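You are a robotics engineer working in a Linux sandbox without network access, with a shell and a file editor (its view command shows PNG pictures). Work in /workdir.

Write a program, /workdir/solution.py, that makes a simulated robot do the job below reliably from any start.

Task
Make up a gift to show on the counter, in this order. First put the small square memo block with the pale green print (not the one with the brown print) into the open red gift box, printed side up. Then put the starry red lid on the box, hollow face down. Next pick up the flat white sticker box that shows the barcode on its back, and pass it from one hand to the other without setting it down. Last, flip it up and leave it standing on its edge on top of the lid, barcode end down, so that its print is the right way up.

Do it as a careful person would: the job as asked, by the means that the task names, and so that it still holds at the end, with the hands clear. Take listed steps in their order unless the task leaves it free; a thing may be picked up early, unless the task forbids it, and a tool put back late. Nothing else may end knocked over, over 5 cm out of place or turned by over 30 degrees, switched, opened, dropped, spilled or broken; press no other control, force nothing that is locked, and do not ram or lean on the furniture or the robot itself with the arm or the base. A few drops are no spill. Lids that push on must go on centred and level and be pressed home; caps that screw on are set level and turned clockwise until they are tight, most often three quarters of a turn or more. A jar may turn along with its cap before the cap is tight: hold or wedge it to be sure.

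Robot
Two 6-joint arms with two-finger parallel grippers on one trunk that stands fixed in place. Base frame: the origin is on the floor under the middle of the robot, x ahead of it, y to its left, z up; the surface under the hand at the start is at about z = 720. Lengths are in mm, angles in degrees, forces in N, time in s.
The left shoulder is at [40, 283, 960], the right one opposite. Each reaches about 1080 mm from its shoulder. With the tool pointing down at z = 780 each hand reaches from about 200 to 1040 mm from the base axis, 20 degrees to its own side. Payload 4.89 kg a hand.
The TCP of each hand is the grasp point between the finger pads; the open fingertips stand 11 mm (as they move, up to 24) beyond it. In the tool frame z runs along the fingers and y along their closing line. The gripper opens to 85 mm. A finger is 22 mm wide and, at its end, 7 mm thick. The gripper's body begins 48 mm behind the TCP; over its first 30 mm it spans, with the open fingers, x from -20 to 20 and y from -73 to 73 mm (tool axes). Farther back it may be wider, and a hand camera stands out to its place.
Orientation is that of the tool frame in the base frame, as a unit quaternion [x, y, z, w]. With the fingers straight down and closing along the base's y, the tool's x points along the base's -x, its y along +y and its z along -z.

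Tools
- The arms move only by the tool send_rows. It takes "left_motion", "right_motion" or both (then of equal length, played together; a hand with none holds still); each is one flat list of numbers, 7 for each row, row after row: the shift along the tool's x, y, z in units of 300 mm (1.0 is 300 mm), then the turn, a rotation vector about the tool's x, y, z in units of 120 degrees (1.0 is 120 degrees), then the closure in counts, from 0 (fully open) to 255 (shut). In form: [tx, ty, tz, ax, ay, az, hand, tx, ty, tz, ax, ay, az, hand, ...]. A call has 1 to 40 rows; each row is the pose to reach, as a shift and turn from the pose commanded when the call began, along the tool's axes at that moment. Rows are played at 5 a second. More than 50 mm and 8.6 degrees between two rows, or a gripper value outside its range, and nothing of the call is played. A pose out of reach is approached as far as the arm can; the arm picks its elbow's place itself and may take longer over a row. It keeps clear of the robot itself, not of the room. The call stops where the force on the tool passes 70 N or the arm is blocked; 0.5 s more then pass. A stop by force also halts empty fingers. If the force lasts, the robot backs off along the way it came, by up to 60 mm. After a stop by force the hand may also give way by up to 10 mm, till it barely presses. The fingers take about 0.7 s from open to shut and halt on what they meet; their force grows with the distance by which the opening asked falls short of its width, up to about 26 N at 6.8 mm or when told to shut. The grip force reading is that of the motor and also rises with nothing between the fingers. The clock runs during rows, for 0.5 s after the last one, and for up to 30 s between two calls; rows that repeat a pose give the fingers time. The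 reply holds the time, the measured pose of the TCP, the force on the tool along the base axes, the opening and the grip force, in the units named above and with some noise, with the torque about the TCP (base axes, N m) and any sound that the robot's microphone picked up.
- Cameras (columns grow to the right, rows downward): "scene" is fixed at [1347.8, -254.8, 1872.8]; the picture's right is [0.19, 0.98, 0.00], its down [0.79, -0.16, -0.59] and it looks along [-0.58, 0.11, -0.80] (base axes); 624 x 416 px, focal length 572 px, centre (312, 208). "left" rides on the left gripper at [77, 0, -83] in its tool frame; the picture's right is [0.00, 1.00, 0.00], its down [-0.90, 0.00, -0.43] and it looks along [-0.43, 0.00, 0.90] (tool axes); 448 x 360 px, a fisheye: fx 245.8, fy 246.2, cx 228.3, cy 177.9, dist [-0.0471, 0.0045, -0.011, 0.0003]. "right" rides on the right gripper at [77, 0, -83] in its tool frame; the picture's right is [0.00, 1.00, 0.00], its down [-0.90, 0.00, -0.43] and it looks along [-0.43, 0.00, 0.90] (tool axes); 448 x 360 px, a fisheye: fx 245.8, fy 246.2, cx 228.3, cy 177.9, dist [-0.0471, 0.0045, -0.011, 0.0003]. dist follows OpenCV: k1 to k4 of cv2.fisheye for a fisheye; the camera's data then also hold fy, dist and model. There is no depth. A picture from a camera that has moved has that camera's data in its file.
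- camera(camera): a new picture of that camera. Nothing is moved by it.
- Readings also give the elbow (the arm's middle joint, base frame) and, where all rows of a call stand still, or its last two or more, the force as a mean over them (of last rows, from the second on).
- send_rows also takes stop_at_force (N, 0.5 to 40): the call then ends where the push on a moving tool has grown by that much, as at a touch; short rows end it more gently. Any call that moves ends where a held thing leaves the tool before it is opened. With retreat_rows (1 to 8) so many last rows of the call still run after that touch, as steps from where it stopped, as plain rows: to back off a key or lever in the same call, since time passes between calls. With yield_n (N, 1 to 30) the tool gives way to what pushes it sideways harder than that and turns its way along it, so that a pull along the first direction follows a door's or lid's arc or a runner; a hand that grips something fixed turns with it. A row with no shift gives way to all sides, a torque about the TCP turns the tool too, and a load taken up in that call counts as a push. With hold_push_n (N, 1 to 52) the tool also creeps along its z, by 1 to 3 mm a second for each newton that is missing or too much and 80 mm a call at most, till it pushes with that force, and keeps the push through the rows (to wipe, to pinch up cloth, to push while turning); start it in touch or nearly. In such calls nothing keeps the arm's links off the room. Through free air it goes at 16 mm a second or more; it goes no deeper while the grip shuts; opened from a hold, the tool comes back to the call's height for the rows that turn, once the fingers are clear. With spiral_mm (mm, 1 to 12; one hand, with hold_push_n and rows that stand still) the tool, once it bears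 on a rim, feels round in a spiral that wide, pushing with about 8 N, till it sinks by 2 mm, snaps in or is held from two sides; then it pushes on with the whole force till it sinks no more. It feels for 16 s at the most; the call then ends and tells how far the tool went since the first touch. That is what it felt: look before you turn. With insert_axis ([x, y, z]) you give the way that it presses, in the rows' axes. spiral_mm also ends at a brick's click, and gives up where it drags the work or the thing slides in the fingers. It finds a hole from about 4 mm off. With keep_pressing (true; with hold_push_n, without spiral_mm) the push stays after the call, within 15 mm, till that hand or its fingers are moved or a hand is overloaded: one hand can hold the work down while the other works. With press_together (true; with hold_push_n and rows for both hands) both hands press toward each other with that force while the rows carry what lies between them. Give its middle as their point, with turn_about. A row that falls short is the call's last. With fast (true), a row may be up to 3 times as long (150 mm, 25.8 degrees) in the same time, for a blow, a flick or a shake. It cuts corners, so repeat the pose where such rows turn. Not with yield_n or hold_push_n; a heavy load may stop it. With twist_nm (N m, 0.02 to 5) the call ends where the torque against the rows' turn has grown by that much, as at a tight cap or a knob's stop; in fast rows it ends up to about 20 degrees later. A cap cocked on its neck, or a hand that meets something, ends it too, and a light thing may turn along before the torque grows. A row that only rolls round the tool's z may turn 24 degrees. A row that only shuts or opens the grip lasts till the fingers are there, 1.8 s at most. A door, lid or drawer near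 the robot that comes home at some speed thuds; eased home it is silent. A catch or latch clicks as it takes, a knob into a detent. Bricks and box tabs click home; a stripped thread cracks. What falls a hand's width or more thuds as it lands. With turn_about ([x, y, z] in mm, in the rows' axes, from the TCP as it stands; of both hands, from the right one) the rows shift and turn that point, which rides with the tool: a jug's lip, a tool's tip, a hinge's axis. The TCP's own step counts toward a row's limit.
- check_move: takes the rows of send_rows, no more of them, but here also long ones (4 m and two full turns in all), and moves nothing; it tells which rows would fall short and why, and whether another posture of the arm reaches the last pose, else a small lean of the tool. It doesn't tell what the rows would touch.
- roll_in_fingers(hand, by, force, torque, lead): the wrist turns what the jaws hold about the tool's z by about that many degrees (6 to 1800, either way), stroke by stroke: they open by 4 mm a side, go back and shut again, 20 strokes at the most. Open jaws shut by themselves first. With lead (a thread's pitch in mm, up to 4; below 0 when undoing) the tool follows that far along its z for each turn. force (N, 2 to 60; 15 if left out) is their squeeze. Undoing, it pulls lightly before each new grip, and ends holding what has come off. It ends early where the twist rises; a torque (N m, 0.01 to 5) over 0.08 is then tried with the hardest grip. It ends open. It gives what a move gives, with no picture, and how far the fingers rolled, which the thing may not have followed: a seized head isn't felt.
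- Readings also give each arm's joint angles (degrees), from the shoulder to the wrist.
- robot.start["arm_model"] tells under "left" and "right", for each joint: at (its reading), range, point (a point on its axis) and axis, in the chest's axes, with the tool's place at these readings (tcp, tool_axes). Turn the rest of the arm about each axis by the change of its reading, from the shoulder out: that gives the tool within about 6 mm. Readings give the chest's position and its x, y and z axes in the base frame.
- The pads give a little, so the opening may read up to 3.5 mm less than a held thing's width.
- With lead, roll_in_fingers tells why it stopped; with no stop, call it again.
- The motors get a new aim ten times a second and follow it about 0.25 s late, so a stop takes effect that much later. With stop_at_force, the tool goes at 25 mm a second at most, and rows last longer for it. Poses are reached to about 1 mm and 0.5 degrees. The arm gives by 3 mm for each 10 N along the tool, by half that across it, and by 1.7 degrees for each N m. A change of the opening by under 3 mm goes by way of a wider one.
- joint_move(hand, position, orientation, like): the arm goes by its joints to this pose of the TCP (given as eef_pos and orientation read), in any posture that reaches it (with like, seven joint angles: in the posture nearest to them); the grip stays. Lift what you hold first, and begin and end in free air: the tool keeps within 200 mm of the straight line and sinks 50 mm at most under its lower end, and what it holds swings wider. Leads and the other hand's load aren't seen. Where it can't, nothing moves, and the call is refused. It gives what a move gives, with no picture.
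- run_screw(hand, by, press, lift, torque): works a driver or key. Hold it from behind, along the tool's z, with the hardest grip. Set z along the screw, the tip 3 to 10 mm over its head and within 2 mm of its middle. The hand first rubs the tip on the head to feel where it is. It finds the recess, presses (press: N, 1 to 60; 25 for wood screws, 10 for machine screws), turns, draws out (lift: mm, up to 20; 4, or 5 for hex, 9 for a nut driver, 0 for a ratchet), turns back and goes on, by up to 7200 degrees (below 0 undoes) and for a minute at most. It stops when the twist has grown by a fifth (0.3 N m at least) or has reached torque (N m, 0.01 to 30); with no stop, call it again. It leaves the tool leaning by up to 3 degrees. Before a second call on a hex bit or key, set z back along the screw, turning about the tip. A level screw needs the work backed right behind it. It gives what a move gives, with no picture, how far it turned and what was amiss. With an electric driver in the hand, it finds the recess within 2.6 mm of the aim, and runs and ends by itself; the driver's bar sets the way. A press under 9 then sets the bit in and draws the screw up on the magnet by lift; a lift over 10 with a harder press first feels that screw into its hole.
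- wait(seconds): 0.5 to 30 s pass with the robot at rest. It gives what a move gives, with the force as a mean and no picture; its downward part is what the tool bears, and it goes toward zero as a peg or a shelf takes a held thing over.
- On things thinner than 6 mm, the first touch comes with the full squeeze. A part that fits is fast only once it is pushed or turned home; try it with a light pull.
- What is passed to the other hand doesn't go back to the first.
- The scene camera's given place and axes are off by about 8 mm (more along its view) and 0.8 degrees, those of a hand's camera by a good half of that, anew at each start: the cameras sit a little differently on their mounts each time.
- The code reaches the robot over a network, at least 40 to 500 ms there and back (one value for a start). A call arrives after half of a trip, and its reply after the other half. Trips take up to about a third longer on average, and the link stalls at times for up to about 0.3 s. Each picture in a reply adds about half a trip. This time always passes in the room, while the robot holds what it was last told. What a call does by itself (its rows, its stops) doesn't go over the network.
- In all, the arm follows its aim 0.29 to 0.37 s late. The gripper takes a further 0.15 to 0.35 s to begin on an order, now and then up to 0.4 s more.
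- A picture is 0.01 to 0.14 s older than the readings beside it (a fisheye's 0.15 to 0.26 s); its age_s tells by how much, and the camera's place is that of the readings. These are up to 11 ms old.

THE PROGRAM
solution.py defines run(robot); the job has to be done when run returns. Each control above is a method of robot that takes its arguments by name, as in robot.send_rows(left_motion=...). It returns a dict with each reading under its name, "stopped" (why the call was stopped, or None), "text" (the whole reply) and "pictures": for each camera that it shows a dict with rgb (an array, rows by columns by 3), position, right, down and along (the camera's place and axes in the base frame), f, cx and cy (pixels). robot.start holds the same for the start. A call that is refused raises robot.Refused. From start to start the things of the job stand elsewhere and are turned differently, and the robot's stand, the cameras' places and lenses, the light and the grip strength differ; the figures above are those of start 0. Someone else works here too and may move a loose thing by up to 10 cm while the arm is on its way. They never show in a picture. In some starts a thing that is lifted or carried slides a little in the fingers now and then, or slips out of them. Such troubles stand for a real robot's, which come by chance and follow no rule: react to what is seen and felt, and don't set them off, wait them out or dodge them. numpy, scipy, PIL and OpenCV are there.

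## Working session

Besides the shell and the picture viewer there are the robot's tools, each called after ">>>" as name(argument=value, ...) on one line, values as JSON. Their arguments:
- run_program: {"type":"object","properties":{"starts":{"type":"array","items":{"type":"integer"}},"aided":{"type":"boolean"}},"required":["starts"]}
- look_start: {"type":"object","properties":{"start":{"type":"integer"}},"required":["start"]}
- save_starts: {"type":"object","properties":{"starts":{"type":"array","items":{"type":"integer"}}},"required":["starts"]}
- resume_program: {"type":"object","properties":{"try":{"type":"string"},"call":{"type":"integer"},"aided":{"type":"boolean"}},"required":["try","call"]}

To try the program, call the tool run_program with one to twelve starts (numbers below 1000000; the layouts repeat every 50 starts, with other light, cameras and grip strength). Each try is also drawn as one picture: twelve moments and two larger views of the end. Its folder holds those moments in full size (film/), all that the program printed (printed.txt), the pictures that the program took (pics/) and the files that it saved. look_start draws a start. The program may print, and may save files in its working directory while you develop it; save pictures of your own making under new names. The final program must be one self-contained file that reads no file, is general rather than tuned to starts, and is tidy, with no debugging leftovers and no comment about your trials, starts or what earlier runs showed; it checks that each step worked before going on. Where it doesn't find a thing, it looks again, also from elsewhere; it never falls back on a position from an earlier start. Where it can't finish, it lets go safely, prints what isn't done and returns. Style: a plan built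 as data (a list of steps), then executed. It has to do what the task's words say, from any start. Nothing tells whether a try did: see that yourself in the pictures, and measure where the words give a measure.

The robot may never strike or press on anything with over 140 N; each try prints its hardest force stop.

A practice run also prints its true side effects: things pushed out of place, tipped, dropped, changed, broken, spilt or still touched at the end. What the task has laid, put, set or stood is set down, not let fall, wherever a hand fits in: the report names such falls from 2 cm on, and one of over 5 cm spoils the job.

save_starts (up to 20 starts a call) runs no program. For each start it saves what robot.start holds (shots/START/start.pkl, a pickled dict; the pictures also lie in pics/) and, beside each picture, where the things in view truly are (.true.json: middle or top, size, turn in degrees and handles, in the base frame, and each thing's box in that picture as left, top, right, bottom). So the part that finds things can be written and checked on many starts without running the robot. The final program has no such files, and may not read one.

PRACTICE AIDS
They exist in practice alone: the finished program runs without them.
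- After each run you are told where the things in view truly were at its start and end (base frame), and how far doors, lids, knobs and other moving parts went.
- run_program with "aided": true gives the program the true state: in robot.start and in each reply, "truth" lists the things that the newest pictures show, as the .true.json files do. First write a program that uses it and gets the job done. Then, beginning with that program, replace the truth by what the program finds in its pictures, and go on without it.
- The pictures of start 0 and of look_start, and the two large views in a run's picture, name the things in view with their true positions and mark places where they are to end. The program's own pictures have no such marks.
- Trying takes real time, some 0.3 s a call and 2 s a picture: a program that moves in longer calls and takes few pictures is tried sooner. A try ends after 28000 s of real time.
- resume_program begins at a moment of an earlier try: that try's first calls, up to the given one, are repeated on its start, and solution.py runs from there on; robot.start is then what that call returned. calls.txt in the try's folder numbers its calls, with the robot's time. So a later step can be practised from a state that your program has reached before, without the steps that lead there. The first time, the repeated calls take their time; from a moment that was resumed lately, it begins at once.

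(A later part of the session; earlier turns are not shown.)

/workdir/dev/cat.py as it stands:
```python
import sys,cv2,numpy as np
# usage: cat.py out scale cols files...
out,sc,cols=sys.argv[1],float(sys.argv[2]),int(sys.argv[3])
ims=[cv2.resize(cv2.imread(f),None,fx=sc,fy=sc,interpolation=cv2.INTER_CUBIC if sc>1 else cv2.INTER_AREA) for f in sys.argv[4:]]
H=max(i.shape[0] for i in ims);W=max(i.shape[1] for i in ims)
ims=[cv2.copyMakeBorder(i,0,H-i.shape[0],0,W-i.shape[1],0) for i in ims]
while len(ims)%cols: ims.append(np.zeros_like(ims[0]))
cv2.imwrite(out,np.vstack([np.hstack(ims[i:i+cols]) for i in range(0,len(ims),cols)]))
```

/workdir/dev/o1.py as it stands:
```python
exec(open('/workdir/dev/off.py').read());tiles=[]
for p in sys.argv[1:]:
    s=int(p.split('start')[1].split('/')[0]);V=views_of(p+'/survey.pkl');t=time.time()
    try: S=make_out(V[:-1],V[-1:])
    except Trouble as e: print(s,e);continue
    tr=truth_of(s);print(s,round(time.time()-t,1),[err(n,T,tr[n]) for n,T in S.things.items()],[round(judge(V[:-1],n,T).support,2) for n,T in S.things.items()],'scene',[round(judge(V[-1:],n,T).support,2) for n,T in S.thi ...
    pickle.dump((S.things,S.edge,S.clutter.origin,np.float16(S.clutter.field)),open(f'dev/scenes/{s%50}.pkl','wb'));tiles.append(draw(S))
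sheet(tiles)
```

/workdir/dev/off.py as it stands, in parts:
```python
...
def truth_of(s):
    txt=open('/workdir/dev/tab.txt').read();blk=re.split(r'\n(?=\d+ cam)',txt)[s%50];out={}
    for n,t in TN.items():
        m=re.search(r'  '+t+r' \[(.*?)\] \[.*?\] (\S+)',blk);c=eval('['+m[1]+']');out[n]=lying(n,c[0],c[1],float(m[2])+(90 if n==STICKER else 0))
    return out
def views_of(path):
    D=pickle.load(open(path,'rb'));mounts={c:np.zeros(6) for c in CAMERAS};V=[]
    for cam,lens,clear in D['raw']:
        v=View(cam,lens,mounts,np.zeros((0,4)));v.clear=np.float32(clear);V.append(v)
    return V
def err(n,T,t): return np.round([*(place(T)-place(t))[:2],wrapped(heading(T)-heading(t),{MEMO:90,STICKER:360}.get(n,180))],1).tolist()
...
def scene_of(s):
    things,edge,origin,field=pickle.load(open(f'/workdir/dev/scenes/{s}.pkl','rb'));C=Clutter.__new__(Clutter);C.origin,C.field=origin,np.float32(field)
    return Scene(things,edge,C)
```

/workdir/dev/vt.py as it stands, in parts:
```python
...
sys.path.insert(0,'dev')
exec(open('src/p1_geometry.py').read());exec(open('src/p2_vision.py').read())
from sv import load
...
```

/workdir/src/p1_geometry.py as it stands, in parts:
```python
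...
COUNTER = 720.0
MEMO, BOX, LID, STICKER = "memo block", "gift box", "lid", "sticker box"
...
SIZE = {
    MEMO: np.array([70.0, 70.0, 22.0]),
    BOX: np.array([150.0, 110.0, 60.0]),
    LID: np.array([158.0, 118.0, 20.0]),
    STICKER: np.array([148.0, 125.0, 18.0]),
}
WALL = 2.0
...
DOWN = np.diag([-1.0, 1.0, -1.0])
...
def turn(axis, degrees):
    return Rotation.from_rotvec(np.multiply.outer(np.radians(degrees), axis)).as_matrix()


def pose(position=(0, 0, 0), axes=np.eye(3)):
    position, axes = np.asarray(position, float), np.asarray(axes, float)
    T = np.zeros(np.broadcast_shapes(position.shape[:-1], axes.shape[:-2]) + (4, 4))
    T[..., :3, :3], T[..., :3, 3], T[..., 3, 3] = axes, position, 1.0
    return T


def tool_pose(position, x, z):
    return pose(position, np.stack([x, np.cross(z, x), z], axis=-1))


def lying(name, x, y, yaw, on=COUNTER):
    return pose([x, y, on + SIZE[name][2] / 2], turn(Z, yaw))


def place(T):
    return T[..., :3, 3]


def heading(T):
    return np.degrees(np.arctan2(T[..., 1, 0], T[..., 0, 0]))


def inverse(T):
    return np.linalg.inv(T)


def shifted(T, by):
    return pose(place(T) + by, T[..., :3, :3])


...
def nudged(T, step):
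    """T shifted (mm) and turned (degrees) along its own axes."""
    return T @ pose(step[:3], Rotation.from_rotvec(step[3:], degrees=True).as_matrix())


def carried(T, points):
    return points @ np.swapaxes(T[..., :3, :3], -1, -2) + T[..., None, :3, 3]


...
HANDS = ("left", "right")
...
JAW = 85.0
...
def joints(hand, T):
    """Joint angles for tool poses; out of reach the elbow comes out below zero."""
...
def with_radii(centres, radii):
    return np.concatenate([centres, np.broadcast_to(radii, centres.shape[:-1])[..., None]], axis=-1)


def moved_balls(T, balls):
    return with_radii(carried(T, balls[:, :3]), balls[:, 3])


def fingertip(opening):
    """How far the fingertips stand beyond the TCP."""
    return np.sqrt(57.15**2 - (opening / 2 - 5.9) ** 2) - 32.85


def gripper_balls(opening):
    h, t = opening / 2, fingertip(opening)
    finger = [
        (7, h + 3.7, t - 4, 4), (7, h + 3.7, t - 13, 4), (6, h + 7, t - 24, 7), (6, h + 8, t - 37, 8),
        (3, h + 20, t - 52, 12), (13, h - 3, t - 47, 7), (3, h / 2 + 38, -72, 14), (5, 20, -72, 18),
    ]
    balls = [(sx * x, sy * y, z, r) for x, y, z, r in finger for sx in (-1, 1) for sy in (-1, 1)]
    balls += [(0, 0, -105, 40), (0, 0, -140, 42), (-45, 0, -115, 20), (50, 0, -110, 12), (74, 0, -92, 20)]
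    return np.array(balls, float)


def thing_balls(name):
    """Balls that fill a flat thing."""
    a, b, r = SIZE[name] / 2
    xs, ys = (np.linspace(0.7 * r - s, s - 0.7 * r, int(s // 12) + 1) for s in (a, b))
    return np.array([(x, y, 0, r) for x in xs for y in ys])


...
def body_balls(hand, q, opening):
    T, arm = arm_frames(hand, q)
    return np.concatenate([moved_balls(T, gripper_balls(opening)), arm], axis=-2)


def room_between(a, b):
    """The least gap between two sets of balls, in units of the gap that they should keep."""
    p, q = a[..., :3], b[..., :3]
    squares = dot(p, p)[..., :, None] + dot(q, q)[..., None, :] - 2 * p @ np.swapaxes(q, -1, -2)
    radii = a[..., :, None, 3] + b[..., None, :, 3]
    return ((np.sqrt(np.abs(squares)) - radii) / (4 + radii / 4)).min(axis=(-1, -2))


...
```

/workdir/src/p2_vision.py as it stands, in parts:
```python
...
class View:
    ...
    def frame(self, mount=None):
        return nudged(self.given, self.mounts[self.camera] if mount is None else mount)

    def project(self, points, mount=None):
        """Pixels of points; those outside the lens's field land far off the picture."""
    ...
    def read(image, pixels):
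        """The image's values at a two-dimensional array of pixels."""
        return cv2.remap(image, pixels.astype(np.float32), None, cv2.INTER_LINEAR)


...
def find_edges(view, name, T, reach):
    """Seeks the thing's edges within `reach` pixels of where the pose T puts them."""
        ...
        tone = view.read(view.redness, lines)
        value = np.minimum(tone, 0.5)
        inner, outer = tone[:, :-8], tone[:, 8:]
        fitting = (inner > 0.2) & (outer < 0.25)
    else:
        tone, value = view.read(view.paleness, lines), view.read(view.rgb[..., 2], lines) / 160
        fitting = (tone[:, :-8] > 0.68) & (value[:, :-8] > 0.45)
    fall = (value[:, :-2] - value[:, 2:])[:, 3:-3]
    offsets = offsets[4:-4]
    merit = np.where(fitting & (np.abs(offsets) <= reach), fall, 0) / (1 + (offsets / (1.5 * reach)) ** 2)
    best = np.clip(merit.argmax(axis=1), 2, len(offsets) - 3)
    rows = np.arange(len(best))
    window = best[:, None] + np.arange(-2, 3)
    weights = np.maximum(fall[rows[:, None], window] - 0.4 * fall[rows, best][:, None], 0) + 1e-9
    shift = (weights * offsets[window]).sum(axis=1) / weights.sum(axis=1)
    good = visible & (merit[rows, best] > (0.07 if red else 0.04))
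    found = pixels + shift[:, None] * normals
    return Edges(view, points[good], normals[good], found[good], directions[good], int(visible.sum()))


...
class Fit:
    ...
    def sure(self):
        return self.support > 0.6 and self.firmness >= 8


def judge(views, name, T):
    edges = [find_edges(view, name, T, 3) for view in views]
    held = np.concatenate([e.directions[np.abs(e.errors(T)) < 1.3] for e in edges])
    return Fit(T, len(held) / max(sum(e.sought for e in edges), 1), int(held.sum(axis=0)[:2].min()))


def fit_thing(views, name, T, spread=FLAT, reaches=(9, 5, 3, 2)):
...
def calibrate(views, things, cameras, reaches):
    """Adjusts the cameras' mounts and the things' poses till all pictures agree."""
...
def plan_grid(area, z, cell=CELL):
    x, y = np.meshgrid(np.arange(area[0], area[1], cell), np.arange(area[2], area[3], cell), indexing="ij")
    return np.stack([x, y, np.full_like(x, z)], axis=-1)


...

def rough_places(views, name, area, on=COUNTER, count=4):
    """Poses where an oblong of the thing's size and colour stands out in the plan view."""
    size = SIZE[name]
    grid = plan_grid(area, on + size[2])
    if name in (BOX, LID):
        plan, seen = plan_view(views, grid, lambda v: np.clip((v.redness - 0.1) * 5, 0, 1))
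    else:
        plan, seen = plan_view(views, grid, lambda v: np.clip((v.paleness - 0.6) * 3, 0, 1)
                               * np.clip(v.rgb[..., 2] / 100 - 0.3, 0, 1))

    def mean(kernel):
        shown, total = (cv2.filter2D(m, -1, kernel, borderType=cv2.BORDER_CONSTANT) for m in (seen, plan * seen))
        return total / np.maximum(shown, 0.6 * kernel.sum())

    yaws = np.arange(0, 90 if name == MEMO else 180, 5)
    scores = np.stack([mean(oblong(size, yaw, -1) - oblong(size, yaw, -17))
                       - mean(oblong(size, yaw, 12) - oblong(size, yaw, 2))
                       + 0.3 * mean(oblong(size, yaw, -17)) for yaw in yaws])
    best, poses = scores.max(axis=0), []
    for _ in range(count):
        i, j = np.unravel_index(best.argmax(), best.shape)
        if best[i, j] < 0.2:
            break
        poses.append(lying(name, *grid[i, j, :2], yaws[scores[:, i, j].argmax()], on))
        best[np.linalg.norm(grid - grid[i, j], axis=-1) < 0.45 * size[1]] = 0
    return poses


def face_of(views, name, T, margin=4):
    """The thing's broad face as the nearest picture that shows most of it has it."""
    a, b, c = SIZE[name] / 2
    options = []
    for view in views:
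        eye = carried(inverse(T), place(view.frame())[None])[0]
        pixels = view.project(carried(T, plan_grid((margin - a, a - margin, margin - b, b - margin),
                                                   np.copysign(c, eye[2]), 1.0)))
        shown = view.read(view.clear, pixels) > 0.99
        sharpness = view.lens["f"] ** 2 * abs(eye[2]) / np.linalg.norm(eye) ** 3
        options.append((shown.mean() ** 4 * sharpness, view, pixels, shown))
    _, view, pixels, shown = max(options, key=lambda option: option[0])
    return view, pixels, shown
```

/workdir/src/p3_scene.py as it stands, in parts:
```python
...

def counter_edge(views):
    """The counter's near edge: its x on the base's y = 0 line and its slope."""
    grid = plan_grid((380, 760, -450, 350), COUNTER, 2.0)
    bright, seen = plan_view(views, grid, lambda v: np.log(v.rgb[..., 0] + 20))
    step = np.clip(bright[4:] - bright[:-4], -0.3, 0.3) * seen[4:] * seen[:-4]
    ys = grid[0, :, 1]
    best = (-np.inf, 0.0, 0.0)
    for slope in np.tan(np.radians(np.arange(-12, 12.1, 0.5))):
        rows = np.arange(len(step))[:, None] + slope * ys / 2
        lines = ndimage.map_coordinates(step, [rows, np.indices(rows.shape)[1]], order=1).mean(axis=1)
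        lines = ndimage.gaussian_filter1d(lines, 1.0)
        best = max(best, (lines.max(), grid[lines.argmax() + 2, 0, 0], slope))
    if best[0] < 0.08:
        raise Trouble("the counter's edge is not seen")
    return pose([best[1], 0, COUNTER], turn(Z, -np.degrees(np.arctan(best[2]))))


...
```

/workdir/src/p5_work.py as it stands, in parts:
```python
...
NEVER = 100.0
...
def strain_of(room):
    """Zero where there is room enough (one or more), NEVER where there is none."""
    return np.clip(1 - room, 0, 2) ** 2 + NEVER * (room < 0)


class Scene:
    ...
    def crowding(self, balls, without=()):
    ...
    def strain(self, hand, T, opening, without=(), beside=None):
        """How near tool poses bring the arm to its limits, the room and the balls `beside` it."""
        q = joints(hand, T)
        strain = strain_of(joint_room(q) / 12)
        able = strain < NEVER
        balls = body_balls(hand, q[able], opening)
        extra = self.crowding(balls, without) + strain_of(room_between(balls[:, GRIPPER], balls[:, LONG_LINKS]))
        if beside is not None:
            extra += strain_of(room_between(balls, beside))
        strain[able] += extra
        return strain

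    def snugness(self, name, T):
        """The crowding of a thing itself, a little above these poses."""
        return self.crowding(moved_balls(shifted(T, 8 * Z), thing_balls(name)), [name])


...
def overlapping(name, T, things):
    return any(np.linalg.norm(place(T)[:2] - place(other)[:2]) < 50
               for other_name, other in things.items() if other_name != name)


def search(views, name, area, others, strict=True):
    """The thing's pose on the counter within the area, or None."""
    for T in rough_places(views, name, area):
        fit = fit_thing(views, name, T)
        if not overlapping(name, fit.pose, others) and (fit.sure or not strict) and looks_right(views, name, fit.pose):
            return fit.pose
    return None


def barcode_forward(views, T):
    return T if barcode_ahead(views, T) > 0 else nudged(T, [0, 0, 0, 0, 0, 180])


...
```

View /workdir/dev/v.png

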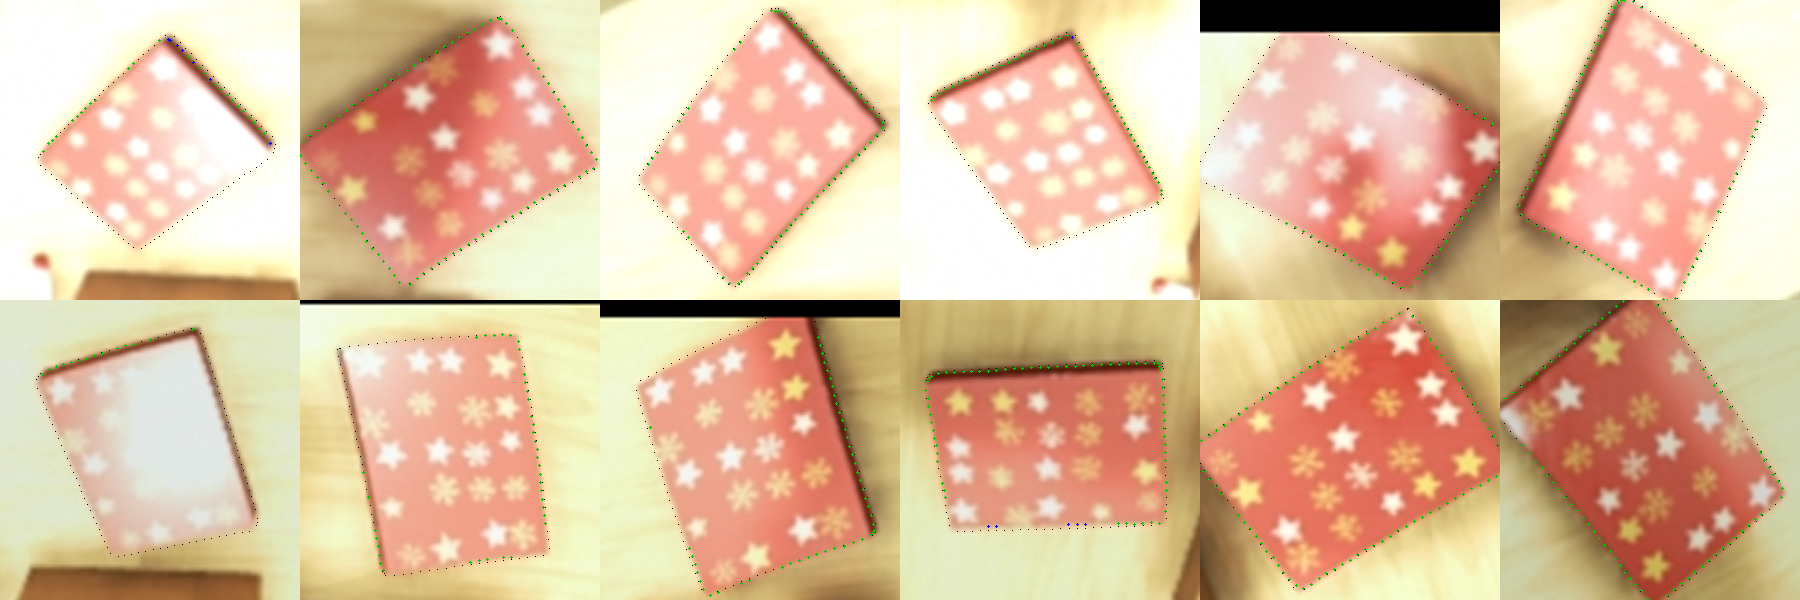

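```bash
cd /workdir; cat > dev/o3.py <<'EOF'
exec(open('/workdir/dev/off.py').read())
res={}
for s in (0,1,3,6,7,8,9,10):
    V=views_of(f'runs/010_start{s}/survey.pkl');tr=truth_of(s);H=V[:-1]
    things=dict(tr);calibrate(H,things,HANDS,(9,5,3,2));calibrate(V,things,['scene'],(16,9,5,3,2))
    out=[]
    for n in (LID,BOX):
        T=things[n];E=[]
        for v in H:
            if np.linalg.norm(place(v.frame())-place(T))<620:
                f=fit_thing([v],n,nudged(T,[3,-2,0,0,0,2]))
                if f.sure and len(find_edges(v,n,T,3).points)>45: E.append(err(n,f.pose,T))
        res.setdefault(n,[]).extend(E)
        out.append((err(n,T,tr[n]),round(judge(H,n,T).support,2),len(E),np.sqrt(np.mean(np.square(E),0)).round(2).tolist()))
    print(s,out)
for n,E in res.items(): print(n,len(E),np.sqrt(np.mean(np.square(E),0)).round(2),np.abs(E).max(0))
EOF
python dev/o3.py; cp src/p2_vision.py dev/p2_old.py
python - <<'EOF'
s=open('/workdir/src/p2_vision.py').read()
a=s.index("    if red:\n        tone");b=s.index("    offsets = offsets[4:-4]")
s=s[:a]+'''    colours = view.read(view.rgb, lines)
    steps = (colours[:, :-2] - colours[:, 2:])[:, 3:-3]
    if red:
        tone = view.read(view.redness, lines)
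        inner, outer = tone[:, :-8], tone[:, 8:]
        fitting = (inner > 0.03) & (outer < np.minimum(inner - 0.06, 0.16))
        fall = np.linalg.norm(steps, axis=-1)
    else:
        fitting = (view.read(view.paleness, lines)[:, :-8] > 0.68) & (colours[:, :-8, 2] > 72)
        fall = steps[..., 2]
'''+s[b:]
s=s.replace("(merit[rows, best] > (0.07 if red else 0.04))","(merit[rows, best] > 6.5)")
open('/workdir/src/p2_vision.py','w').write(s)
EOF
python dev/o3.py
```

```text
0 [([-0.4, -0.6, -0.1], 0.7, 3, [1.3, 1.11, 0.06]), ([-0.6, -0.1, 0.3], 0.98, 9, [0.99, 1.19, 0.54])]
1 [([0.3, -0.6, 0.1], 0.85, 6, [0.6, 0.77, 0.14]), ([-0.0, -0.5, -0.1], 0.97, 7, [1.23, 1.42, 0.25])]
3 [([1.0, -0.7, 0.1], 0.85, 6, [0.6, 1.17, 0.16]), ([0.7, 0.0, -0.1], 0.98, 9, [1.19, 1.2, 0.27])]
6 [([0.5, -0.6, -0.4], 0.77, 4, [0.5, 0.53, 0.25]), ([0.3, 0.5, 0.5], 0.96, 8, [1.17, 1.49, 0.73])]
7 [([-0.3, -0.2, 0.3], 0.67, 3, [0.36, 0.94, 0.25]), ([-0.9, -0.1, -0.2], 0.99, 6, [0.6, 1.7, 0.52])]
8 [([1.2, -0.7, 0.5], 0.86, 3, [1.09, 1.1, 0.14]), ([0.4, -0.2, 0.4], 0.99, 8, [0.87, 1.45, 0.4])]
9 [([0.4, -1.1, 0.7], 0.84, 3, [0.87, 1.05, 0.18]), ([-0.8, 0.2, 0.6], 0.98, 9, [0.63, 1.17, 0.21])]
10 [([0.9, -0.3, 0.3], 0.64, 3, [1.24, 0.83, 0.08]), ([0.8, -0.3, 0.2], 0.91, 7, [1.19, 1.78, 1.09])]
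lid 31 [0.83 0.95 0.17] [2.  1.6 0.4]
gift box 63 [1.01 1.42 0.56] [2.6 3.2 2.3]
0 [([-0.5, -0.5, 0.0], 0.87, 4, [0.67, 0.42, 0.25]), ([-0.6, -0.1, 0.4], 0.93, 9, [0.48, 0.28, 0.39])]
1 [([0.1, -0.6, 0.2], 0.91, 6, [0.98, 0.42, 0.06]), ([-0.4, -0.5, -0.1], 0.98, 7, [0.52, 0.53, 0.18])]
3 [([1.2, -0.7, 0.2], 0.95, 6, [1.32, 0.8, 0.15]), ([0.7, -0.2, 0.0], 0.98, 9, [0.34, 0.27, 0.2])]
6 [([0.5, -0.2, -0.5], 0.91, 5, [0.36, 0.18, 0.24]), ([0.0, 0.3, 0.5], 0.96, 8, [0.6, 0.44, 0.39])]
7 [([-0.4, -0.2, 0.2], 0.91, 6, [0.32, 0.28, 0.1]), ([-0.5, -0.0, -0.3], 0.97, 6, [0.46, 0.79, 0.4])]
8 [([1.0, -0.3, 0.5], 0.95, 6, [0.38, 0.42, 0.13]), ([0.2, -0.3, 0.5], 0.99, 8, [0.42, 0.57, 0.25])]
9 [([0.3, -0.5, 0.6], 0.95, 5, [0.28, 0.32, 0.19]), ([-0.4, -0.0, 0.5], 0.95, 8, [1.11, 0.36, 0.28])]
10 [([0.8, -0.3, 0.2], 0.92, 6, [0.52, 0.61, 0.12]), ([0.5, -0.3, 0.2], 1.0, 7, [0.55, 0.78, 0.41])]
lid 44 [0.71 0.48 0.16] [3.1 1.3 0.5]
gift box 62 [0.6  0.52 0.32] [2.9 1.7 1. ]
```

```bash
cd /workdir; python - <<'EOF'
s=open('/workdir/src/p2_vision.py').read()
s=s.replace("np.clip((v.redness - 0.1) * 5, 0, 1)","np.clip((v.redness - 0.02) * 7, 0, 1)")
a=s.index("def face_of")
s=s[:a]+'''def faces_of(views, name, T, margin=5):
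    """The thing's broad face, a pixel to the mm, from the sharpest pictures that show it."""
    a, b, c = SIZE[name] / 2
    faces = []
    for view in views:
        eye = carried(inverse(T), place(view.frame())[None])[0]
        grid = plan_grid((margin - a, a - margin, margin - b, b - margin), np.copysign(c, eye[2]), 1.0)
        pixels = view.project(carried(T, grid))
        shown = view.read(view.clear, pixels) > 0.99
        if shown.mean() > 0.7:
            face = view.read(view.rgb, pixels)
            face[~shown] = np.median(face[shown], axis=0)
            faces.append((shown.mean() ** 4 * view.lens["f"] ** 2 * abs(eye[2]) / np.linalg.norm(eye) ** 3, face))
    return [face for _, face in sorted(faces, key=lambda pair: -pair[0])[:3]]
'''
open('/workdir/src/p2_vision.py','w').write(s)
s=open('/workdir/src/p3_scene.py').read()
b=s.index("def counter_edge")
s='''

def against_paper(face):
    return face / np.maximum(cv2.morphologyEx(face, cv2.MORPH_CLOSE, np.ones((25, 25), np.uint8)), 1)


def starriness(views, T):
    """The share of a lid's top that small bright spots take."""
    spots = [cv2.morphologyEx(face[..., 1], cv2.MORPH_TOPHAT, np.ones((21, 21), np.uint8)) > 35
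             for face in faces_of(views, LID, T, margin=14)]
    return max([0.0] + [mask.mean() for mask in spots])


def darkest_ink(views, T):
    """How dark the darkest print on a memo block's top is, and how far toward brown."""
    inks = [(1.0, 1.0, 1.0)]
    for face in faces_of(views, MEMO, T):
        tones = against_paper(face).reshape(-1, 3)
        inks.append(tones[np.argsort(tones[:, :2].sum(axis=1))[:40]].mean(axis=0))
    r, g, _ = np.mean(inks, axis=0)
    return 1 - g, (r - g) / (1.01 - g)


def barcode_ahead(views, T):
    """Above zero if the sticker box's barcode lies toward T's x, below if the other way."""
    ahead = behind = 0.0
    for face in faces_of(views, STICKER, T):
        ink = 1 - against_paper(face[..., 1])
        ahead, behind = ahead + ink[107:127, 63:103].mean(), behind + ink[::-1, ::-1][107:127, 63:103].mean()
    return (ahead - behind) / (ahead + behind + 0.04)


def looks_right(views, name, T):
    if name == MEMO:
        darkness, brownness = darkest_ink(views, T)
        return darkness > 0.03 and brownness < 0.07
    if name == LID:
        return starriness(views, T) > 0.07
    return name == BOX or abs(barcode_ahead(views, T)) > 0.15


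'''+s[b:]
open('/workdir/src/p3_scene.py','w').write(s)
s=open('/workdir/src/p2_vision.py').read().replace("def rough_places(views, name, area, on=COUNTER, count=4)","def rough_places(views, name, area, on=COUNTER, count=5)").replace("< 0.45 * size[1]] = 0","< 0.7 * size[1]] = 0")
open('/workdir/src/p2_vision.py','w').write(s)
s=open('dev/o1.py').read().replace("'scene',[round(judge(V[-1:],n,T).support,2) for n,T in S.things.items()])","np.round([starriness(V[:-1],S.things[LID]),starriness(V[:-1],fit_thing(V[:-1],LID,shifted(S.things[BOX],-20*Z)).pose),*darkest_ink(V[:-1],S.things[MEMO]),*darkest_ink(V[:-1],shifted(lying(MEMO,1078-641,-460,-86),place(tr[STICKER])*[1,1,0])),barcode_ahead(V[:-1],S.things[STICKER])],2))")
open('dev/o1.py','w').write(s)
EOF
(python dev/o1.py runs/010_start{0,1,2,3,4,5} > /tmp/a.txt &  python dev/o1.py runs/010_start{6,7,8,9,10,11} > /tmp/b.txt; wait; cat /tmp/a.txt /tmp/b.txt)
```

```text
0 18.3 [[518.1, -120.5, -60.9], [-0.7, -0.1, 0.4], [-1.2, 0.0, -0.0], [-0.5, -0.2, 0.3]] [0.62, 0.93, 1.0, 0.95] [ 0.12  0.    0.14 -0.03  0.24  0.51  0.68]
1 18.9 [[0.1, -0.6, 0.2], [-0.3, -0.5, -0.1], [-0.5, -0.5, 0.0], [-0.2, -0.7, 0.3]] [0.91, 0.98, 1.0, 0.98] [ 0.24  0.    0.25 -0.14  0.32  0.34  0.68]
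2 18.1 [[-0.1, -0.0, 0.4], [-0.2, -0.1, 0.2], [-0.5, -0.0, -0.0], [-0.1, -0.3, 0.3]] [0.96, 1.0, 1.0, 1.0] [ 0.25  0.    0.18 -0.26  0.26  0.34  0.75]
3 18.7 [[1.2, -0.7, 0.2], [0.7, -0.2, 0.0], [0.1, -0.5, 0.1], [0.8, -0.5, -0.0]] [0.95, 0.98, 1.0, 1.0] [ 0.21  0.    0.09 -0.09  0.27  0.34  0.82]
4 17.2 [[0.5, 0.4, 0.4], [0.0, 0.6, 0.3], [-0.3, 0.2, 0.0], [0.1, 0.2, 0.0]] [0.94, 0.99, 1.0, 1.0] [ 0.19  0.    0.16 -0.15  0.28  0.35  0.65]
5 16.9 [[-0.4, -0.5, -0.3], [-0.6, -0.2, -0.2], [-0.7, -0.4, 0.0], [-0.6, -0.6, 0.1]] [0.94, 0.98, 1.0, 0.97] [ 0.24  0.    0.18 -0.23  0.18  0.44  0.76]
6 18.2 [[0.5, -0.2, -0.5], [0.0, 0.3, 0.5], [-0.6, 0.2, -0.0], [0.4, -0.2, -0.2]] [0.91, 0.96, 0.98, 1.0] [ 0.25  0.01  0.12 -0.29  0.32  0.35  0.7 ]
7 19.2 [[-0.4, -0.2, 0.2], [-0.5, -0.0, -0.3], [-0.8, -0.4, 0.0], [-0.4, -0.2, 0.6]] [0.91, 0.97, 1.0, 1.0] [ 0.25  0.    0.2  -0.16  0.21  0.41  0.67]
8 18.4 [[1.0, -0.3, 0.5], [0.2, -0.3, 0.5], [-0.3, -0.7, 0.1], [0.1, -0.2, 0.4]] [0.95, 0.99, 1.0, 0.97] [ 0.29  0.    0.11 -0.17  0.27  0.39  0.6 ]
9 17.8 [[0.3, -0.5, 0.6], [-0.4, -0.0, 0.5], [-0.7, -0.2, -0.0], [-0.1, -0.5, -0.2]] [0.95, 0.95, 1.0, 1.0] [ 0.29  0.    0.23 -0.09  0.31  0.31  0.7 ]
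10 17.5 [[0.8, -0.3, 0.2], [0.5, -0.3, 0.2], [0.2, -0.5, 0.0], [0.6, -0.4, -0.0]] [0.92, 1.0, 1.0, 0.98] [ 0.2   0.    0.13 -0.27  0.12  0.36  0.66]
11 16.4 [[0.0, -0.0, -0.2], [-0.5, 0.3, -0.2], [-0.8, 0.3, 0.0], [-214.3, 125.9, -41.9]] [0.91, 0.99, 1.0, 1.0] [ 0.25  0.    0.24 -0.12  0.46  0.22  0.69]
```

```bash
cd /workdir; python - <<'EOF'
s=open('src/p5_work.py').read()
a=s.index("def search(");b=s.index("def barcode_forward")
s=s[:a]+'''def search(views, name, area, others, strict=True):
    """The thing's pose on the counter within the area, or None."""
    fits = [fit_thing(views, name, T) for T in rough_places(views, name, area) if not overlapping(name, T, others)]
    fits = [fit for fit in fits if (fit.sure or not strict) and looks_right(views, name, fit.pose)]
    return max(fits, key=lambda fit: fit.support).pose if fits else None


'''+s[b:]
open('src/p5_work.py','w').write(s)
s=open('src/p2_vision.py').read().replace("self.support > 0.6 and","self.support > 0.68 and")
open('src/p2_vision.py','w').write(s)
EOF
cat > src/p6_moves.py <<'EOF'


# ----------------------------------------------------------------- choosing the next move
# A hold maps each hand that takes part to its tool's pose in the thing's frame.

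AGAIN = 3.0
RISE = 75.0


def hold_strain(scene, name, hold, poses, opening, rises=(0, RISE)):
    """The strain of holding the thing at these poses and of lifting it from there."""
    strains = []
    for rise in rises:
        tools = {hand: shifted(poses, rise * Z) @ grip for hand, grip in hold.items()}
        strain = sum(scene.strain(hand, T, opening, [name]) for hand, T in tools.items())
        able = strain < NEVER
        if len(hold) == 2 and able.any():
            both = [body_balls(hand, joints(hand, T[able]), opening) for hand, T in tools.items()]
            strain[able] += strain_of(room_between(*both))
        strains.append(strain)
    return np.max(strains, axis=0)


def free_spots(scene, name, count=260):
    """Poses spread over the open counter where the thing could be set down."""
    shares = np.outer(np.arange(1, 6 * count), [0.8191725, 0.6710436, 0.5497005]) % 1
    spots = scene.edge @ pose(shares * [260, 700, 0] + [SIZE[name][0] * 0.6 + 15, -420, SIZE[name][2] / 2],
                              turn(Z, 360 * shares[:, 2]))
    padded = moved_balls(shifted(spots, 25 * Z), thing_balls(name) + [0, 0, 0, 8])
    return spots[scene.crowding(padded, [name]) < 0.3][:count]


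def outlook(scene, name, holds, opening, goals, faults=0.0):
    """Where the thing may be put next, and for each hold the strain from there to the end.

    These places are the goals, then spots on the counter where the hold can be changed.
    """
    spots = free_spots(scene, name)
    ends = np.array([hold_strain(scene, name, hold, goals, opening) for hold in holds]) + faults
    stops = np.array([hold_strain(scene, name, hold, spots, opening) for hold in holds])
    onward = (stops + ends.min(axis=1)[:, None]).min(axis=0)
    detour = sum(np.linalg.norm(place(spots) - place(T), axis=-1) for T in (scene.things[name], goals[0]))
    return np.concatenate([goals, spots]), np.hstack([ends, stops + onward + AGAIN + detour / 500])


def memo_holds():
    holds = []
    for hand, side, lean in product(HANDS, range(0, 360, 90), range(-48, 49, 12)):
        axes = turn(Z, side) @ turn(Y, lean) @ DOWN
        aslant = axes[:, 2] * [1, 1, 0]
        depth = fingertip(SIZE[MEMO][0]) * -axes[2, 2] + 11 * np.linalg.norm(aslant)
        holds.append({hand: pose(-8 * aslant + Z * (depth + 4 - SIZE[MEMO][2] / 2), axes)})
    return holds


def places_in_box(scene):
    """Poses of the memo block on the box's floor, and how near each is to the walls."""
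    floor = WALL + SIZE[MEMO][2] / 2 - SIZE[BOX][2] / 2
    places = np.array([scene.things[BOX] @ pose([0, aside, floor], turn(Z, side + skew))
                       for aside, side, skew in product((0, -7, 7), range(0, 360, 90), (0, -10, 10))])
    return places, scene.snugness(MEMO, places)


def lid_grip(side, lean, gap=0.0):
    """A tool pose that sets both open fingertips against one of the lid's walls."""
    out = turn(Z, side) @ X
    c, s = np.cos(np.radians(lean)), np.sin(np.radians(lean))
    x, z = s * Z - c * out, -c * Z - s * out
    touch = out * (np.abs(out) @ SIZE[LID] / 2 + gap) + Z * (22 * s + 3 - SIZE[LID][2] / 2)
    return tool_pose(touch - fingertip(JAW) * z - 11 * x, x, z)


def lid_holds(gap=0.0):
    return [{"left": lid_grip(side, left, gap), "right": lid_grip(side + 180, right, gap)}
            for side, left, right in product(range(0, 360, 90), (18, 26, 34), (18, 26, 34))]


def seats_on_box(scene):
    height = (SIZE[BOX][2] - SIZE[LID][2]) / 2 + WALL
    return scene.things[BOX] @ pose([0, 0, height], turn(Z, np.array([0, 180])))
EOF
cat >> dev/off.py <<'EOF'
def layout(s,base=None):
    tr=truth_of(s) if isinstance(s,int) else s
    if s==11: tr[MEMO]=lying(MEMO,814,-154,-38)
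    b=base if base is not None else (s if isinstance(s,int) and s<12 else 1)
    S=scene_of(b);d=np.round((place(tr[STICKER])-place(S.things[STICKER]))/50)*50
    S.clutter.origin=S.clutter.origin+d;S.edge=shifted(S.edge,d*[1,0,0]);S.things=tr
    return S
EOF
python dev/o1.py runs/010_start0; cat > dev/o4.py <<'EOF'
exec(open('/workdir/dev/off.py').read())
for s in eval(sys.argv[1]):
    S=layout(s);t=time.time()
    H=memo_holds();g,f=places_in_box(S);P,tab=outlook(S,MEMO,H,78,g,f)
    first=np.array([hold_strain(S,MEMO,h,S.things[MEMO][None],JAW)[0] for h in H]);tot=tab+first[:,None];i,j=np.unravel_index(tot.argmin(),tot.shape)
    a=f"{s:2d} memo {tot[i,j]:6.1f} first {first[i]:5.1f} {list(H[i])[0]:5s} lean {i%9*12-48:3d} {'relay' if j>=len(g) else 'direct'} {time.time()-t:.0f}s";t=time.time()
    S.things[MEMO]=g[0]
    H=lid_holds(8);g=seats_on_box(S);P,tab=outlook(S,LID,H,JAW,g)
    first=np.array([hold_strain(S,LID,h,S.things[LID][None],JAW)[0] for h in H]);tot=tab+first[:,None];i,j=np.unravel_index(tot.argmin(),tot.shape)
    print(a,f"| lid {tot[i,j]:6.1f} best first {first.min():6.1f} best end {tab[:,:2].min():6.1f} hold {i//9},{i%9//3},{i%3} {'relay' if j>=len(g) else 'direct'} {time.time()-t:.0f}s",place(S.things[LID])[:2],place(S.things[BOX])[:2],heading(S.things[BOX]).round(),flush=True)
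EOF
(python dev/o4.py "range(0,15)" > /tmp/a.txt &  python dev/o4.py "range(15,30)" > /tmp/b.txt; wait; cat /tmp/a.txt /tmp/b.txt)
```

```text
0 21.5 [[-0.5, -0.5, 0.0], [-0.6, -0.1, 0.4], [-1.3, -0.0, -0.0], [-0.5, -0.2, 0.3]] [0.88, 0.93, 1.0, 0.95] [ 0.26  0.    0.14 -0.03  0.24  0.51  0.68]
 0 memo    0.4 first   0.0 left  lean   0 direct 4s | lid    4.3 best first    0.4 best end    0.0 hold 2,2,0 relay 4s [ 637. -379.] [753.  30.] 93.0
 1 memo    0.5 first   0.0 right lean  24 direct 4s | lid    1.8 best first    0.0 best end    1.8 hold 3,0,1 direct 4s [ 682. -393.] [878.  56.] 173.0
 2 memo    0.4 first   0.0 left  lean   0 direct 3s | lid  104.0 best first    0.0 best end  104.0 hold 2,0,0 direct 3s [ 749. -109.] [887. 171.] -121.0
 3 memo    0.5 first   0.0 left  lean -36 direct 3s | lid  104.0 best first  104.0 best end    0.0 hold 1,0,0 direct 4s [908. -92.] [769.  86.] 160.0
 4 memo    0.4 first   0.0 right lean   0 direct 4s | lid  104.0 best first  104.0 best end    0.0 hold 0,0,0 direct 3s [ 700. -442.] [ 709. -132.] -65.0
 5 memo    0.5 first   0.0 left  lean -24 direct 3s | lid  104.0 best first  104.0 best end    0.0 hold 0,0,0 direct 2s [ 718. -303.] [702. -63.] -87.0
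 6 memo    0.4 first   0.0 left  lean   0 direct 4s | lid    0.0 best first    0.0 best end    0.0 hold 2,0,0 direct 4s [ 651. -222.] [637. 111.] 94.0
 7 memo    0.4 first   0.0 left  lean   0 direct 3s | lid    2.8 best first    2.8 best end    0.0 hold 3,0,2 direct 3s [ 722. -342.] [610. -47.] 92.0
 8 memo    0.5 first   0.0 right lean -36 direct 3s | lid    0.7 best first    0.7 best end    0.0 hold 2,0,0 direct 3s [ 658. -421.] [ 734. -105.] -86.0
 9 memo    0.4 first   0.0 right lean   0 direct 4s | lid    1.0 best first    1.0 best end    0.0 hold 3,2,0 direct 3s [ 662. -450.] [631.  47.] -168.0
10 memo    0.5 first   0.0 left  lean -12 direct 3s | lid  208.0 best first  104.0 best end  104.0 hold 2,0,0 direct 3s [ 754. -421.] [912.  80.] 48.0
11 memo    0.4 first   0.0 right lean   0 direct 3s | lid    0.0 best first    0.0 best end    0.0 hold 2,0,0 direct 3s [ 650. -420.] [669. -97.] -64.0
12 memo    0.5 first   0.0 right lean  24 direct 3s | lid  109.6 best first  101.9 best end    7.2 hold 1,1,0 direct 4s [ 685. -294.] [889.  42.] -9.0
13 memo    0.5 first   0.0 right lean -36 direct 3s | lid   40.9 best first   21.9 best end   19.0 hold 0,0,1 direct 3s [ 841. -170.] [789.  90.] -94.0
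14 memo    0.9 first   0.4 right lean -36 direct 3s | lid  104.0 best first    0.0 best end  104.0 hold 2,0,0 direct 3s [ 738. -145.] [924. -12.] -22.0
15 memo    0.5 first   0.0 left  lean -12 direct 4s | lid   21.8 best first    0.0 best end   17.6 hold 1,0,0 relay 5s [ 613. -397.] [821. 106.] 74.0
16 memo    0.5 first   0.0 right lean -24 direct 4s | lid  104.1 best first  104.0 best end    0.1 hold 0,0,0 direct 4s [ 606. -468.] [696.  10.] -88.0
17 memo    0.5 first   0.0 right lean -24 direct 3s | lid    0.1 best first    0.1 best end    0.0 hold 1,0,0 direct 3s [ 667. -227.] [743. -39.] -162.0
18 memo    0.4 first   0.0 right lean   0 direct 4s | lid  104.0 best first  104.0 best end    0.0 hold 2,0,0 direct 3s [ 702. -423.] [778. -42.] -49.0
19 memo    0.5 first   0.0 left  lean -24 direct 4s | lid   27.3 best first    2.9 best end   20.3 hold 0,0,2 relay 4s [ 676. -404.] [832.  63.] -31.0
20 memo    0.5 first   0.0 right lean -36 direct 3s | lid  112.3 best first    6.1 best end  104.0 hold 2,0,0 direct 4s [ 722. -269.] [861. 125.] 131.0
21 memo    0.5 first   0.0 left  lean -36 direct 4s | lid  118.2 best first  104.0 best end   14.2 hold 3,0,0 direct 4s [ 707. -352.] [804. 153.] 0.0
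22 memo    0.4 first   0.0 left  lean   0 direct 3s | lid  104.0 best first  104.0 best end    0.0 hold 2,0,0 direct 3s [ 692. -423.] [668. -65.] -1.0
23 memo    0.4 first   0.0 right lean   0 direct 4s | lid    0.0 best first    0.0 best end    0.0 hold 1,0,0 direct 3s [ 700. -231.] [679.  81.] 160.0
24 memo    0.5 first   0.0 right lean  36 direct 3s | lid   13.9 best first    0.0 best end   13.9 hold 1,0,0 direct 4s [ 619. -192.] [783.  38.] 144.0
25 memo    0.5 first   0.0 left  lean  24 direct 3s | lid    0.3 best first    0.0 best end    0.0 hold 3,0,0 direct 4s [ 593. -154.] [629.  95.] -137.0
26 memo    0.5 first   0.0 right lean  24 direct 3s | lid  109.0 best first  103.3 best end    5.0 hold 1,0,0 direct 3s [ 631. -498.] [821.  71.] 17.0
27 memo    0.4 first   0.0 left  lean   0 direct 4s | lid    6.7 best first    6.3 best end    0.0 hold 2,0,0 direct 3s [ 820. -135.] [633. -62.] 165.0
28 memo    0.6 first   0.1 right lean -36 direct 3s | lid  104.0 best first  103.9 best end    0.0 hold 1,0,0 direct 3s [ 689. -423.] [765. -57.] 9.0
29 memo    1.0 first   0.5 left  lean -24 direct 3s | lid    0.0 best first    0.0 best end    0.0 hold 3,0,0 direct 3s [ 722. -157.] [824.  95.] 150.0
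```

```bash
cd /workdir; python - <<'EOF'
s=open('src/p1_geometry.py').read()
a=s.index("def gripper_balls");b=s.index("def thing_balls")
s=s[:a]+'''def gripper_balls(opening):
    h, t = np.asarray(opening) / 2, fingertip(opening)
    finger = [
        (7, h + 3.7, t - 4, 4), (7, h + 3.7, t - 13, 4), (6, h + 7, t - 24, 7), (6, h + 8, t - 37, 8),
        (3, h + 20, t - 52, 12), (13, h - 3, t - 47, 7), (3, h / 2 + 38, -72, 14), (5, 20, -72, 18),
    ]
    balls = [(sx * x, sy * y, z, r) for x, y, z, r in finger for sx in (-1, 1) for sy in (-1, 1)]
    balls += [(0, 0, -105, 40), (0, 0, -140, 42), (-45, 0, -115, 20), (50, 0, -110, 12), (74, 0, -92, 20)]
    return np.moveaxis(np.array([[value + 0 * h for value in ball] for ball in balls]), (0, 1), (-2, -1))


'''+s[b:]
s=s.replace("return with_radii(carried(T, balls[:, :3]), balls[:, 3])","return with_radii(carried(T, balls[..., :3]), balls[..., 3])")
open('src/p1_geometry.py','w').write(s)
s=open('src/p5_work.py').read()
s=s.replace("balls = body_balls(hand, q[able], opening)","balls = body_balls(hand, q[able], np.broadcast_to(opening, able.shape)[able])")
open('src/p5_work.py','w').write(s)
EOF
cat > src/p6_moves.py <<'EOF'


# ----------------------------------------------------------------- choosing the next move

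AGAIN = 3.0
RISE = 75.0
FINGER_WIDTH, FINGER_THICKNESS = 22.0, 7.0


@dataclass
class Holds:
    """Ways to hold a thing: for each hand in it, tool poses in the thing's frame and openings."""

    name: str
    grips: dict
    openings: dict

    @classmethod
    def of(cls, name, ways):
        """From a list of {hand: (grip, opening)}."""
        return cls(name, *({hand: np.array([way[hand][i] for way in ways]) for hand in ways[0]} for i in (0, 1)))

    def __getitem__(self, which):
        return Holds(self.name, *({hand: values[which] for hand, values in part.items()}
                                  for part in (self.grips, self.openings)))

    def strain(self, scene, poses):
        """The strain of each hold (rows) with the thing at each of the poses (columns)."""
        tools = {hand: poses @ grips[:, None] for hand, grips in self.grips.items()}
        strain = sum(scene.strain(hand, T, self.openings[hand][:, None], [self.name]) for hand, T in tools.items())
        if len(tools) == 2:
            rows, columns = np.nonzero(strain < NEVER)
            both = [body_balls(hand, joints(hand, T[rows, columns]), self.openings[hand][rows])
                    for hand, T in tools.items()]
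            strain[rows, columns] += strain_of(room_between(*both))
        return strain

    def lifting_strain(self, scene, poses):
        return np.maximum(self.strain(scene, poses), self.strain(scene, shifted(poses, RISE * Z)))


def free_spots(scene, name, count=200):
    """Poses spread over the open counter where the thing could be set down."""
    shares = np.outer(np.arange(1, 6 * count), [0.8191725, 0.6710436, 0.5497005]) % 1
    spots = scene.edge @ pose(shares * [260, 700, 0] + [SIZE[name][0] * 0.6 + 15, -420, SIZE[name][2] / 2],
                              turn(Z, 360 * shares[:, 2]))
    padded = moved_balls(shifted(spots, 25 * Z), thing_balls(name) + [0, 0, 0, 8])
    return spots[scene.crowding(padded, [name]) < 0.3][:count]


def lid_grip(side, lean, tilt, roll, opening, gap):
    """A tool pose that sets the fingertips against the middle of one of the lid's walls.

    The tool leans outward by `lean` and along the wall by `tilt`.
    """
    axes = turn(X, tilt) @ turn(Y, lean) @ turn(Z, roll) @ DOWN
    tips = np.array([(x * FINGER_WIDTH / 2, y * (opening / 2 + FINGER_THICKNESS), fingertip(opening))
                     for x, y in product((-1, 1), repeat=2)]) @ axes.T
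    touch = tips[tips[:, 0] < tips[:, 0].min() + 0.5].mean(axis=0)
    wall = np.abs(turn(Z, side) @ X) @ SIZE[LID] / 2
    height = max(3 - SIZE[LID][2] / 2 - tips[:, 2].min(), -touch[2])
    return pose(axes=turn(Z, side)) @ pose([wall + gap - touch[0], -touch[1], height], axes), opening


def lid_holds(gap=0.0):
    """One hand bears on a wall with both open fingers; the other does so too, or with shut ones."""
    broad = [(lean, 0, 0, JAW) for lean in (18, 26, 34)]
    narrow = [(14, tilt, roll, 0.0) for tilt in (-45, -30, -15, 15, 30, 45) for roll in (-90, 90)]
    styles = [*product(broad, broad), *product(broad, narrow), *product(narrow, broad)]
    return Holds.of(LID, [{"left": lid_grip(side, *left, gap), "right": lid_grip(side + 180, *right, gap)}
                          for side in range(0, 360, 90) for left, right in styles])


def seats_on_box(scene):
    height = (SIZE[BOX][2] - SIZE[LID][2]) / 2 + WALL
    return scene.things[BOX] @ pose([0, 0, height], turn(Z, np.array([0, 180])))
EOF
cat > dev/o4.py <<'EOF'
exec(open('/workdir/dev/off.py').read())
H=lid_holds(8)
def nm(i):
    k=i%81
    return f"side {i//81} "+(f"BB{k//3}{k%3}" if k<9 else f"B{(k-9)//12}N{(k-9)%12}" if k<45 else f"N{(k-45)//3}B{(k-45)%3}")
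for s in eval(sys.argv[1]):
    S=layout(s);t=time.time();S.things.pop(MEMO)
    g=seats_on_box(S);ends=H.lifting_strain(S,g).min(1);first=H.lifting_strain(S,S.things[LID][None])[:,0];tot=ends+first
    print(f"{s:2d} lid {tot.min():6.1f} {nm(tot.argmin()):14s} best first {first.min():6.1f} best end {ends.min():6.1f} {nm(ends.argmin()):14s} {time.time()-t:.1f}s",place(S.things[LID])[:2],place(S.things[BOX])[:2],heading(S.things[BOX]).round(),flush=True)
EOF
python dev/o4.py "range(30)"
```

```text
 0 lid    0.0 side 2 N0B0    best first    0.0 best end    0.0 side 0 BB00    0.3s [ 637. -379.] [753.  30.] 93.0
 1 lid    0.0 side 3 N4B1    best first    0.0 best end    0.0 side 1 N0B1    0.2s [ 682. -393.] [878.  56.] 173.0
 2 lid   24.2 side 2 N4B0    best first    0.0 best end   24.2 side 0 N4B0    0.2s [ 749. -109.] [887. 171.] -121.0
 3 lid    3.7 side 1 B0N7    best first    3.7 best end    0.0 side 1 BB00    0.2s [908. -92.] [769.  86.] 160.0
 4 lid    0.0 side 0 N2B0    best first    0.0 best end    0.0 side 0 BB00    0.3s [ 700. -442.] [ 709. -132.] -65.0
 5 lid    0.0 side 1 N4B0    best first    0.0 best end    0.0 side 0 BB00    0.3s [ 718. -303.] [702. -63.] -87.0
 6 lid    0.0 side 2 BB00    best first    0.0 best end    0.0 side 0 BB00    0.4s [ 651. -222.] [637. 111.] 94.0
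 7 lid    0.0 side 3 B0N6    best first    0.0 best end    0.0 side 0 BB00    0.4s [ 722. -342.] [610. -47.] 92.0
 8 lid    0.0 side 2 N6B0    best first    0.0 best end    0.0 side 0 BB00    0.3s [ 658. -421.] [ 734. -105.] -86.0
 9 lid    0.1 side 3 N2B0    best first    0.1 best end    0.0 side 0 B0N0    0.4s [ 662. -450.] [631.  47.] -168.0
10 lid  104.2 side 3 B0N10   best first  101.4 best end    0.2 side 1 B0N10   0.2s [ 754. -421.] [912.  80.] 48.0
11 lid    0.0 side 2 BB00    best first    0.0 best end    0.0 side 0 BB00    0.3s [ 650. -420.] [669. -97.] -64.0
12 lid    0.4 side 1 N4B0    best first    0.0 best end    0.0 side 1 N0B2    0.2s [ 685. -294.] [889.  42.] -9.0
13 lid   21.0 side 0 B0N11   best first    2.1 best end    0.0 side 0 B0N0    0.2s [ 841. -170.] [789.  90.] -94.0
14 lid    0.2 side 3 N4B0    best first    0.0 best end    0.0 side 1 N2B0    0.2s [ 738. -145.] [924. -12.] -22.0
15 lid  104.0 side 1 BB00    best first    0.0 best end   15.6 side 0 N2B0    0.2s [ 613. -397.] [821. 106.] 74.0
16 lid    0.0 side 0 N0B0    best first    0.0 best end    0.0 side 0 N0B0    0.3s [ 606. -468.] [696.  10.] -88.0
17 lid    0.1 side 1 N6B0    best first    0.1 best end    0.0 side 1 BB00    0.3s [ 667. -227.] [743. -39.] -162.0
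18 lid    0.1 side 3 N0B0    best first    0.1 best end    0.0 side 0 BB00    0.2s [ 702. -423.] [778. -42.] -49.0
19 lid   12.2 side 0 B0N10   best first    0.0 best end   12.2 side 0 B0N10   0.2s [ 676. -404.] [832.  63.] -31.0
20 lid    2.4 side 2 B0N9    best first    0.0 best end    2.2 side 0 B0N9    0.2s [ 722. -269.] [861. 125.] 131.0
21 lid   15.6 side 1 N2B0    best first    0.0 best end    0.5 side 1 N0B0    0.2s [ 707. -352.] [804. 153.] 0.0
22 lid    0.2 side 3 N0B0    best first    0.2 best end    0.0 side 0 BB00    0.3s [ 692. -423.] [668. -65.] -1.0
23 lid    0.0 side 1 BB00    best first    0.0 best end    0.0 side 0 N4B0    0.3s [ 700. -231.] [679.  81.] 160.0
24 lid    1.0 side 2 B0N10   best first    0.0 best end    0.1 side 0 B1N10   0.3s [ 619. -192.] [783.  38.] 144.0
25 lid    0.0 side 1 N0B0    best first    0.0 best end    0.0 side 0 B0N0    0.4s [ 593. -154.] [629.  95.] -137.0
26 lid    0.0 side 3 N0B0    best first    0.0 best end    0.0 side 1 N0B0    0.2s [ 631. -498.] [821.  71.] 17.0
27 lid    1.8 side 2 B0N7    best first    1.4 best end    0.0 side 0 N2B0    0.4s [ 820. -135.] [633. -62.] 165.0
28 lid    0.9 side 1 N0B0    best first    0.9 best end    0.0 side 1 BB00    0.2s [ 689. -423.] [765. -57.] 9.0
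29 lid    0.0 side 3 BB00    best first    0.0 best end    0.0 side 1 BB00    0.2s [ 722. -157.] [824.  95.] 150.0
```

```bash
cd /workdir; ls runs/008_start24/film runs/008_start24/pics | tr '\n' ' '; f=$(ls runs/008_start24/pics/*.png | tail -5); python dev/cat.py dev/v.png 1 3 $f $(ls runs/008_start24/film/* | tail -1)
```

```text
runs/008_start24/film: 00_0s.png 01_8s.png 02_22s.png 03_33s.png 04_45s.png 05_60s.png 06_66s.png 07_79s.png 08_90s.png 09_101s.png 10_110s.png 11_115s.png  runs/008_start24/pics: 000_left.json 000_left.png 000_right.json 000_right.png 000_scene.json 000_scene.png 007_scene.json 007_scene.png 021_left.json 021_left.png 032_left.json 032_left.png 035_left.json 035_left.png 044_left.json 044_left.png 048_left.json 048_left.png 053_left.json 053_left.png 058_right.json 058_right.png 065_scene.json 065_scene.png 070_scene.json 070_scene.png 073_scene.json 073_scene.png 076_scene.json 076_scene.png 077_left.json 077_left.png 
```

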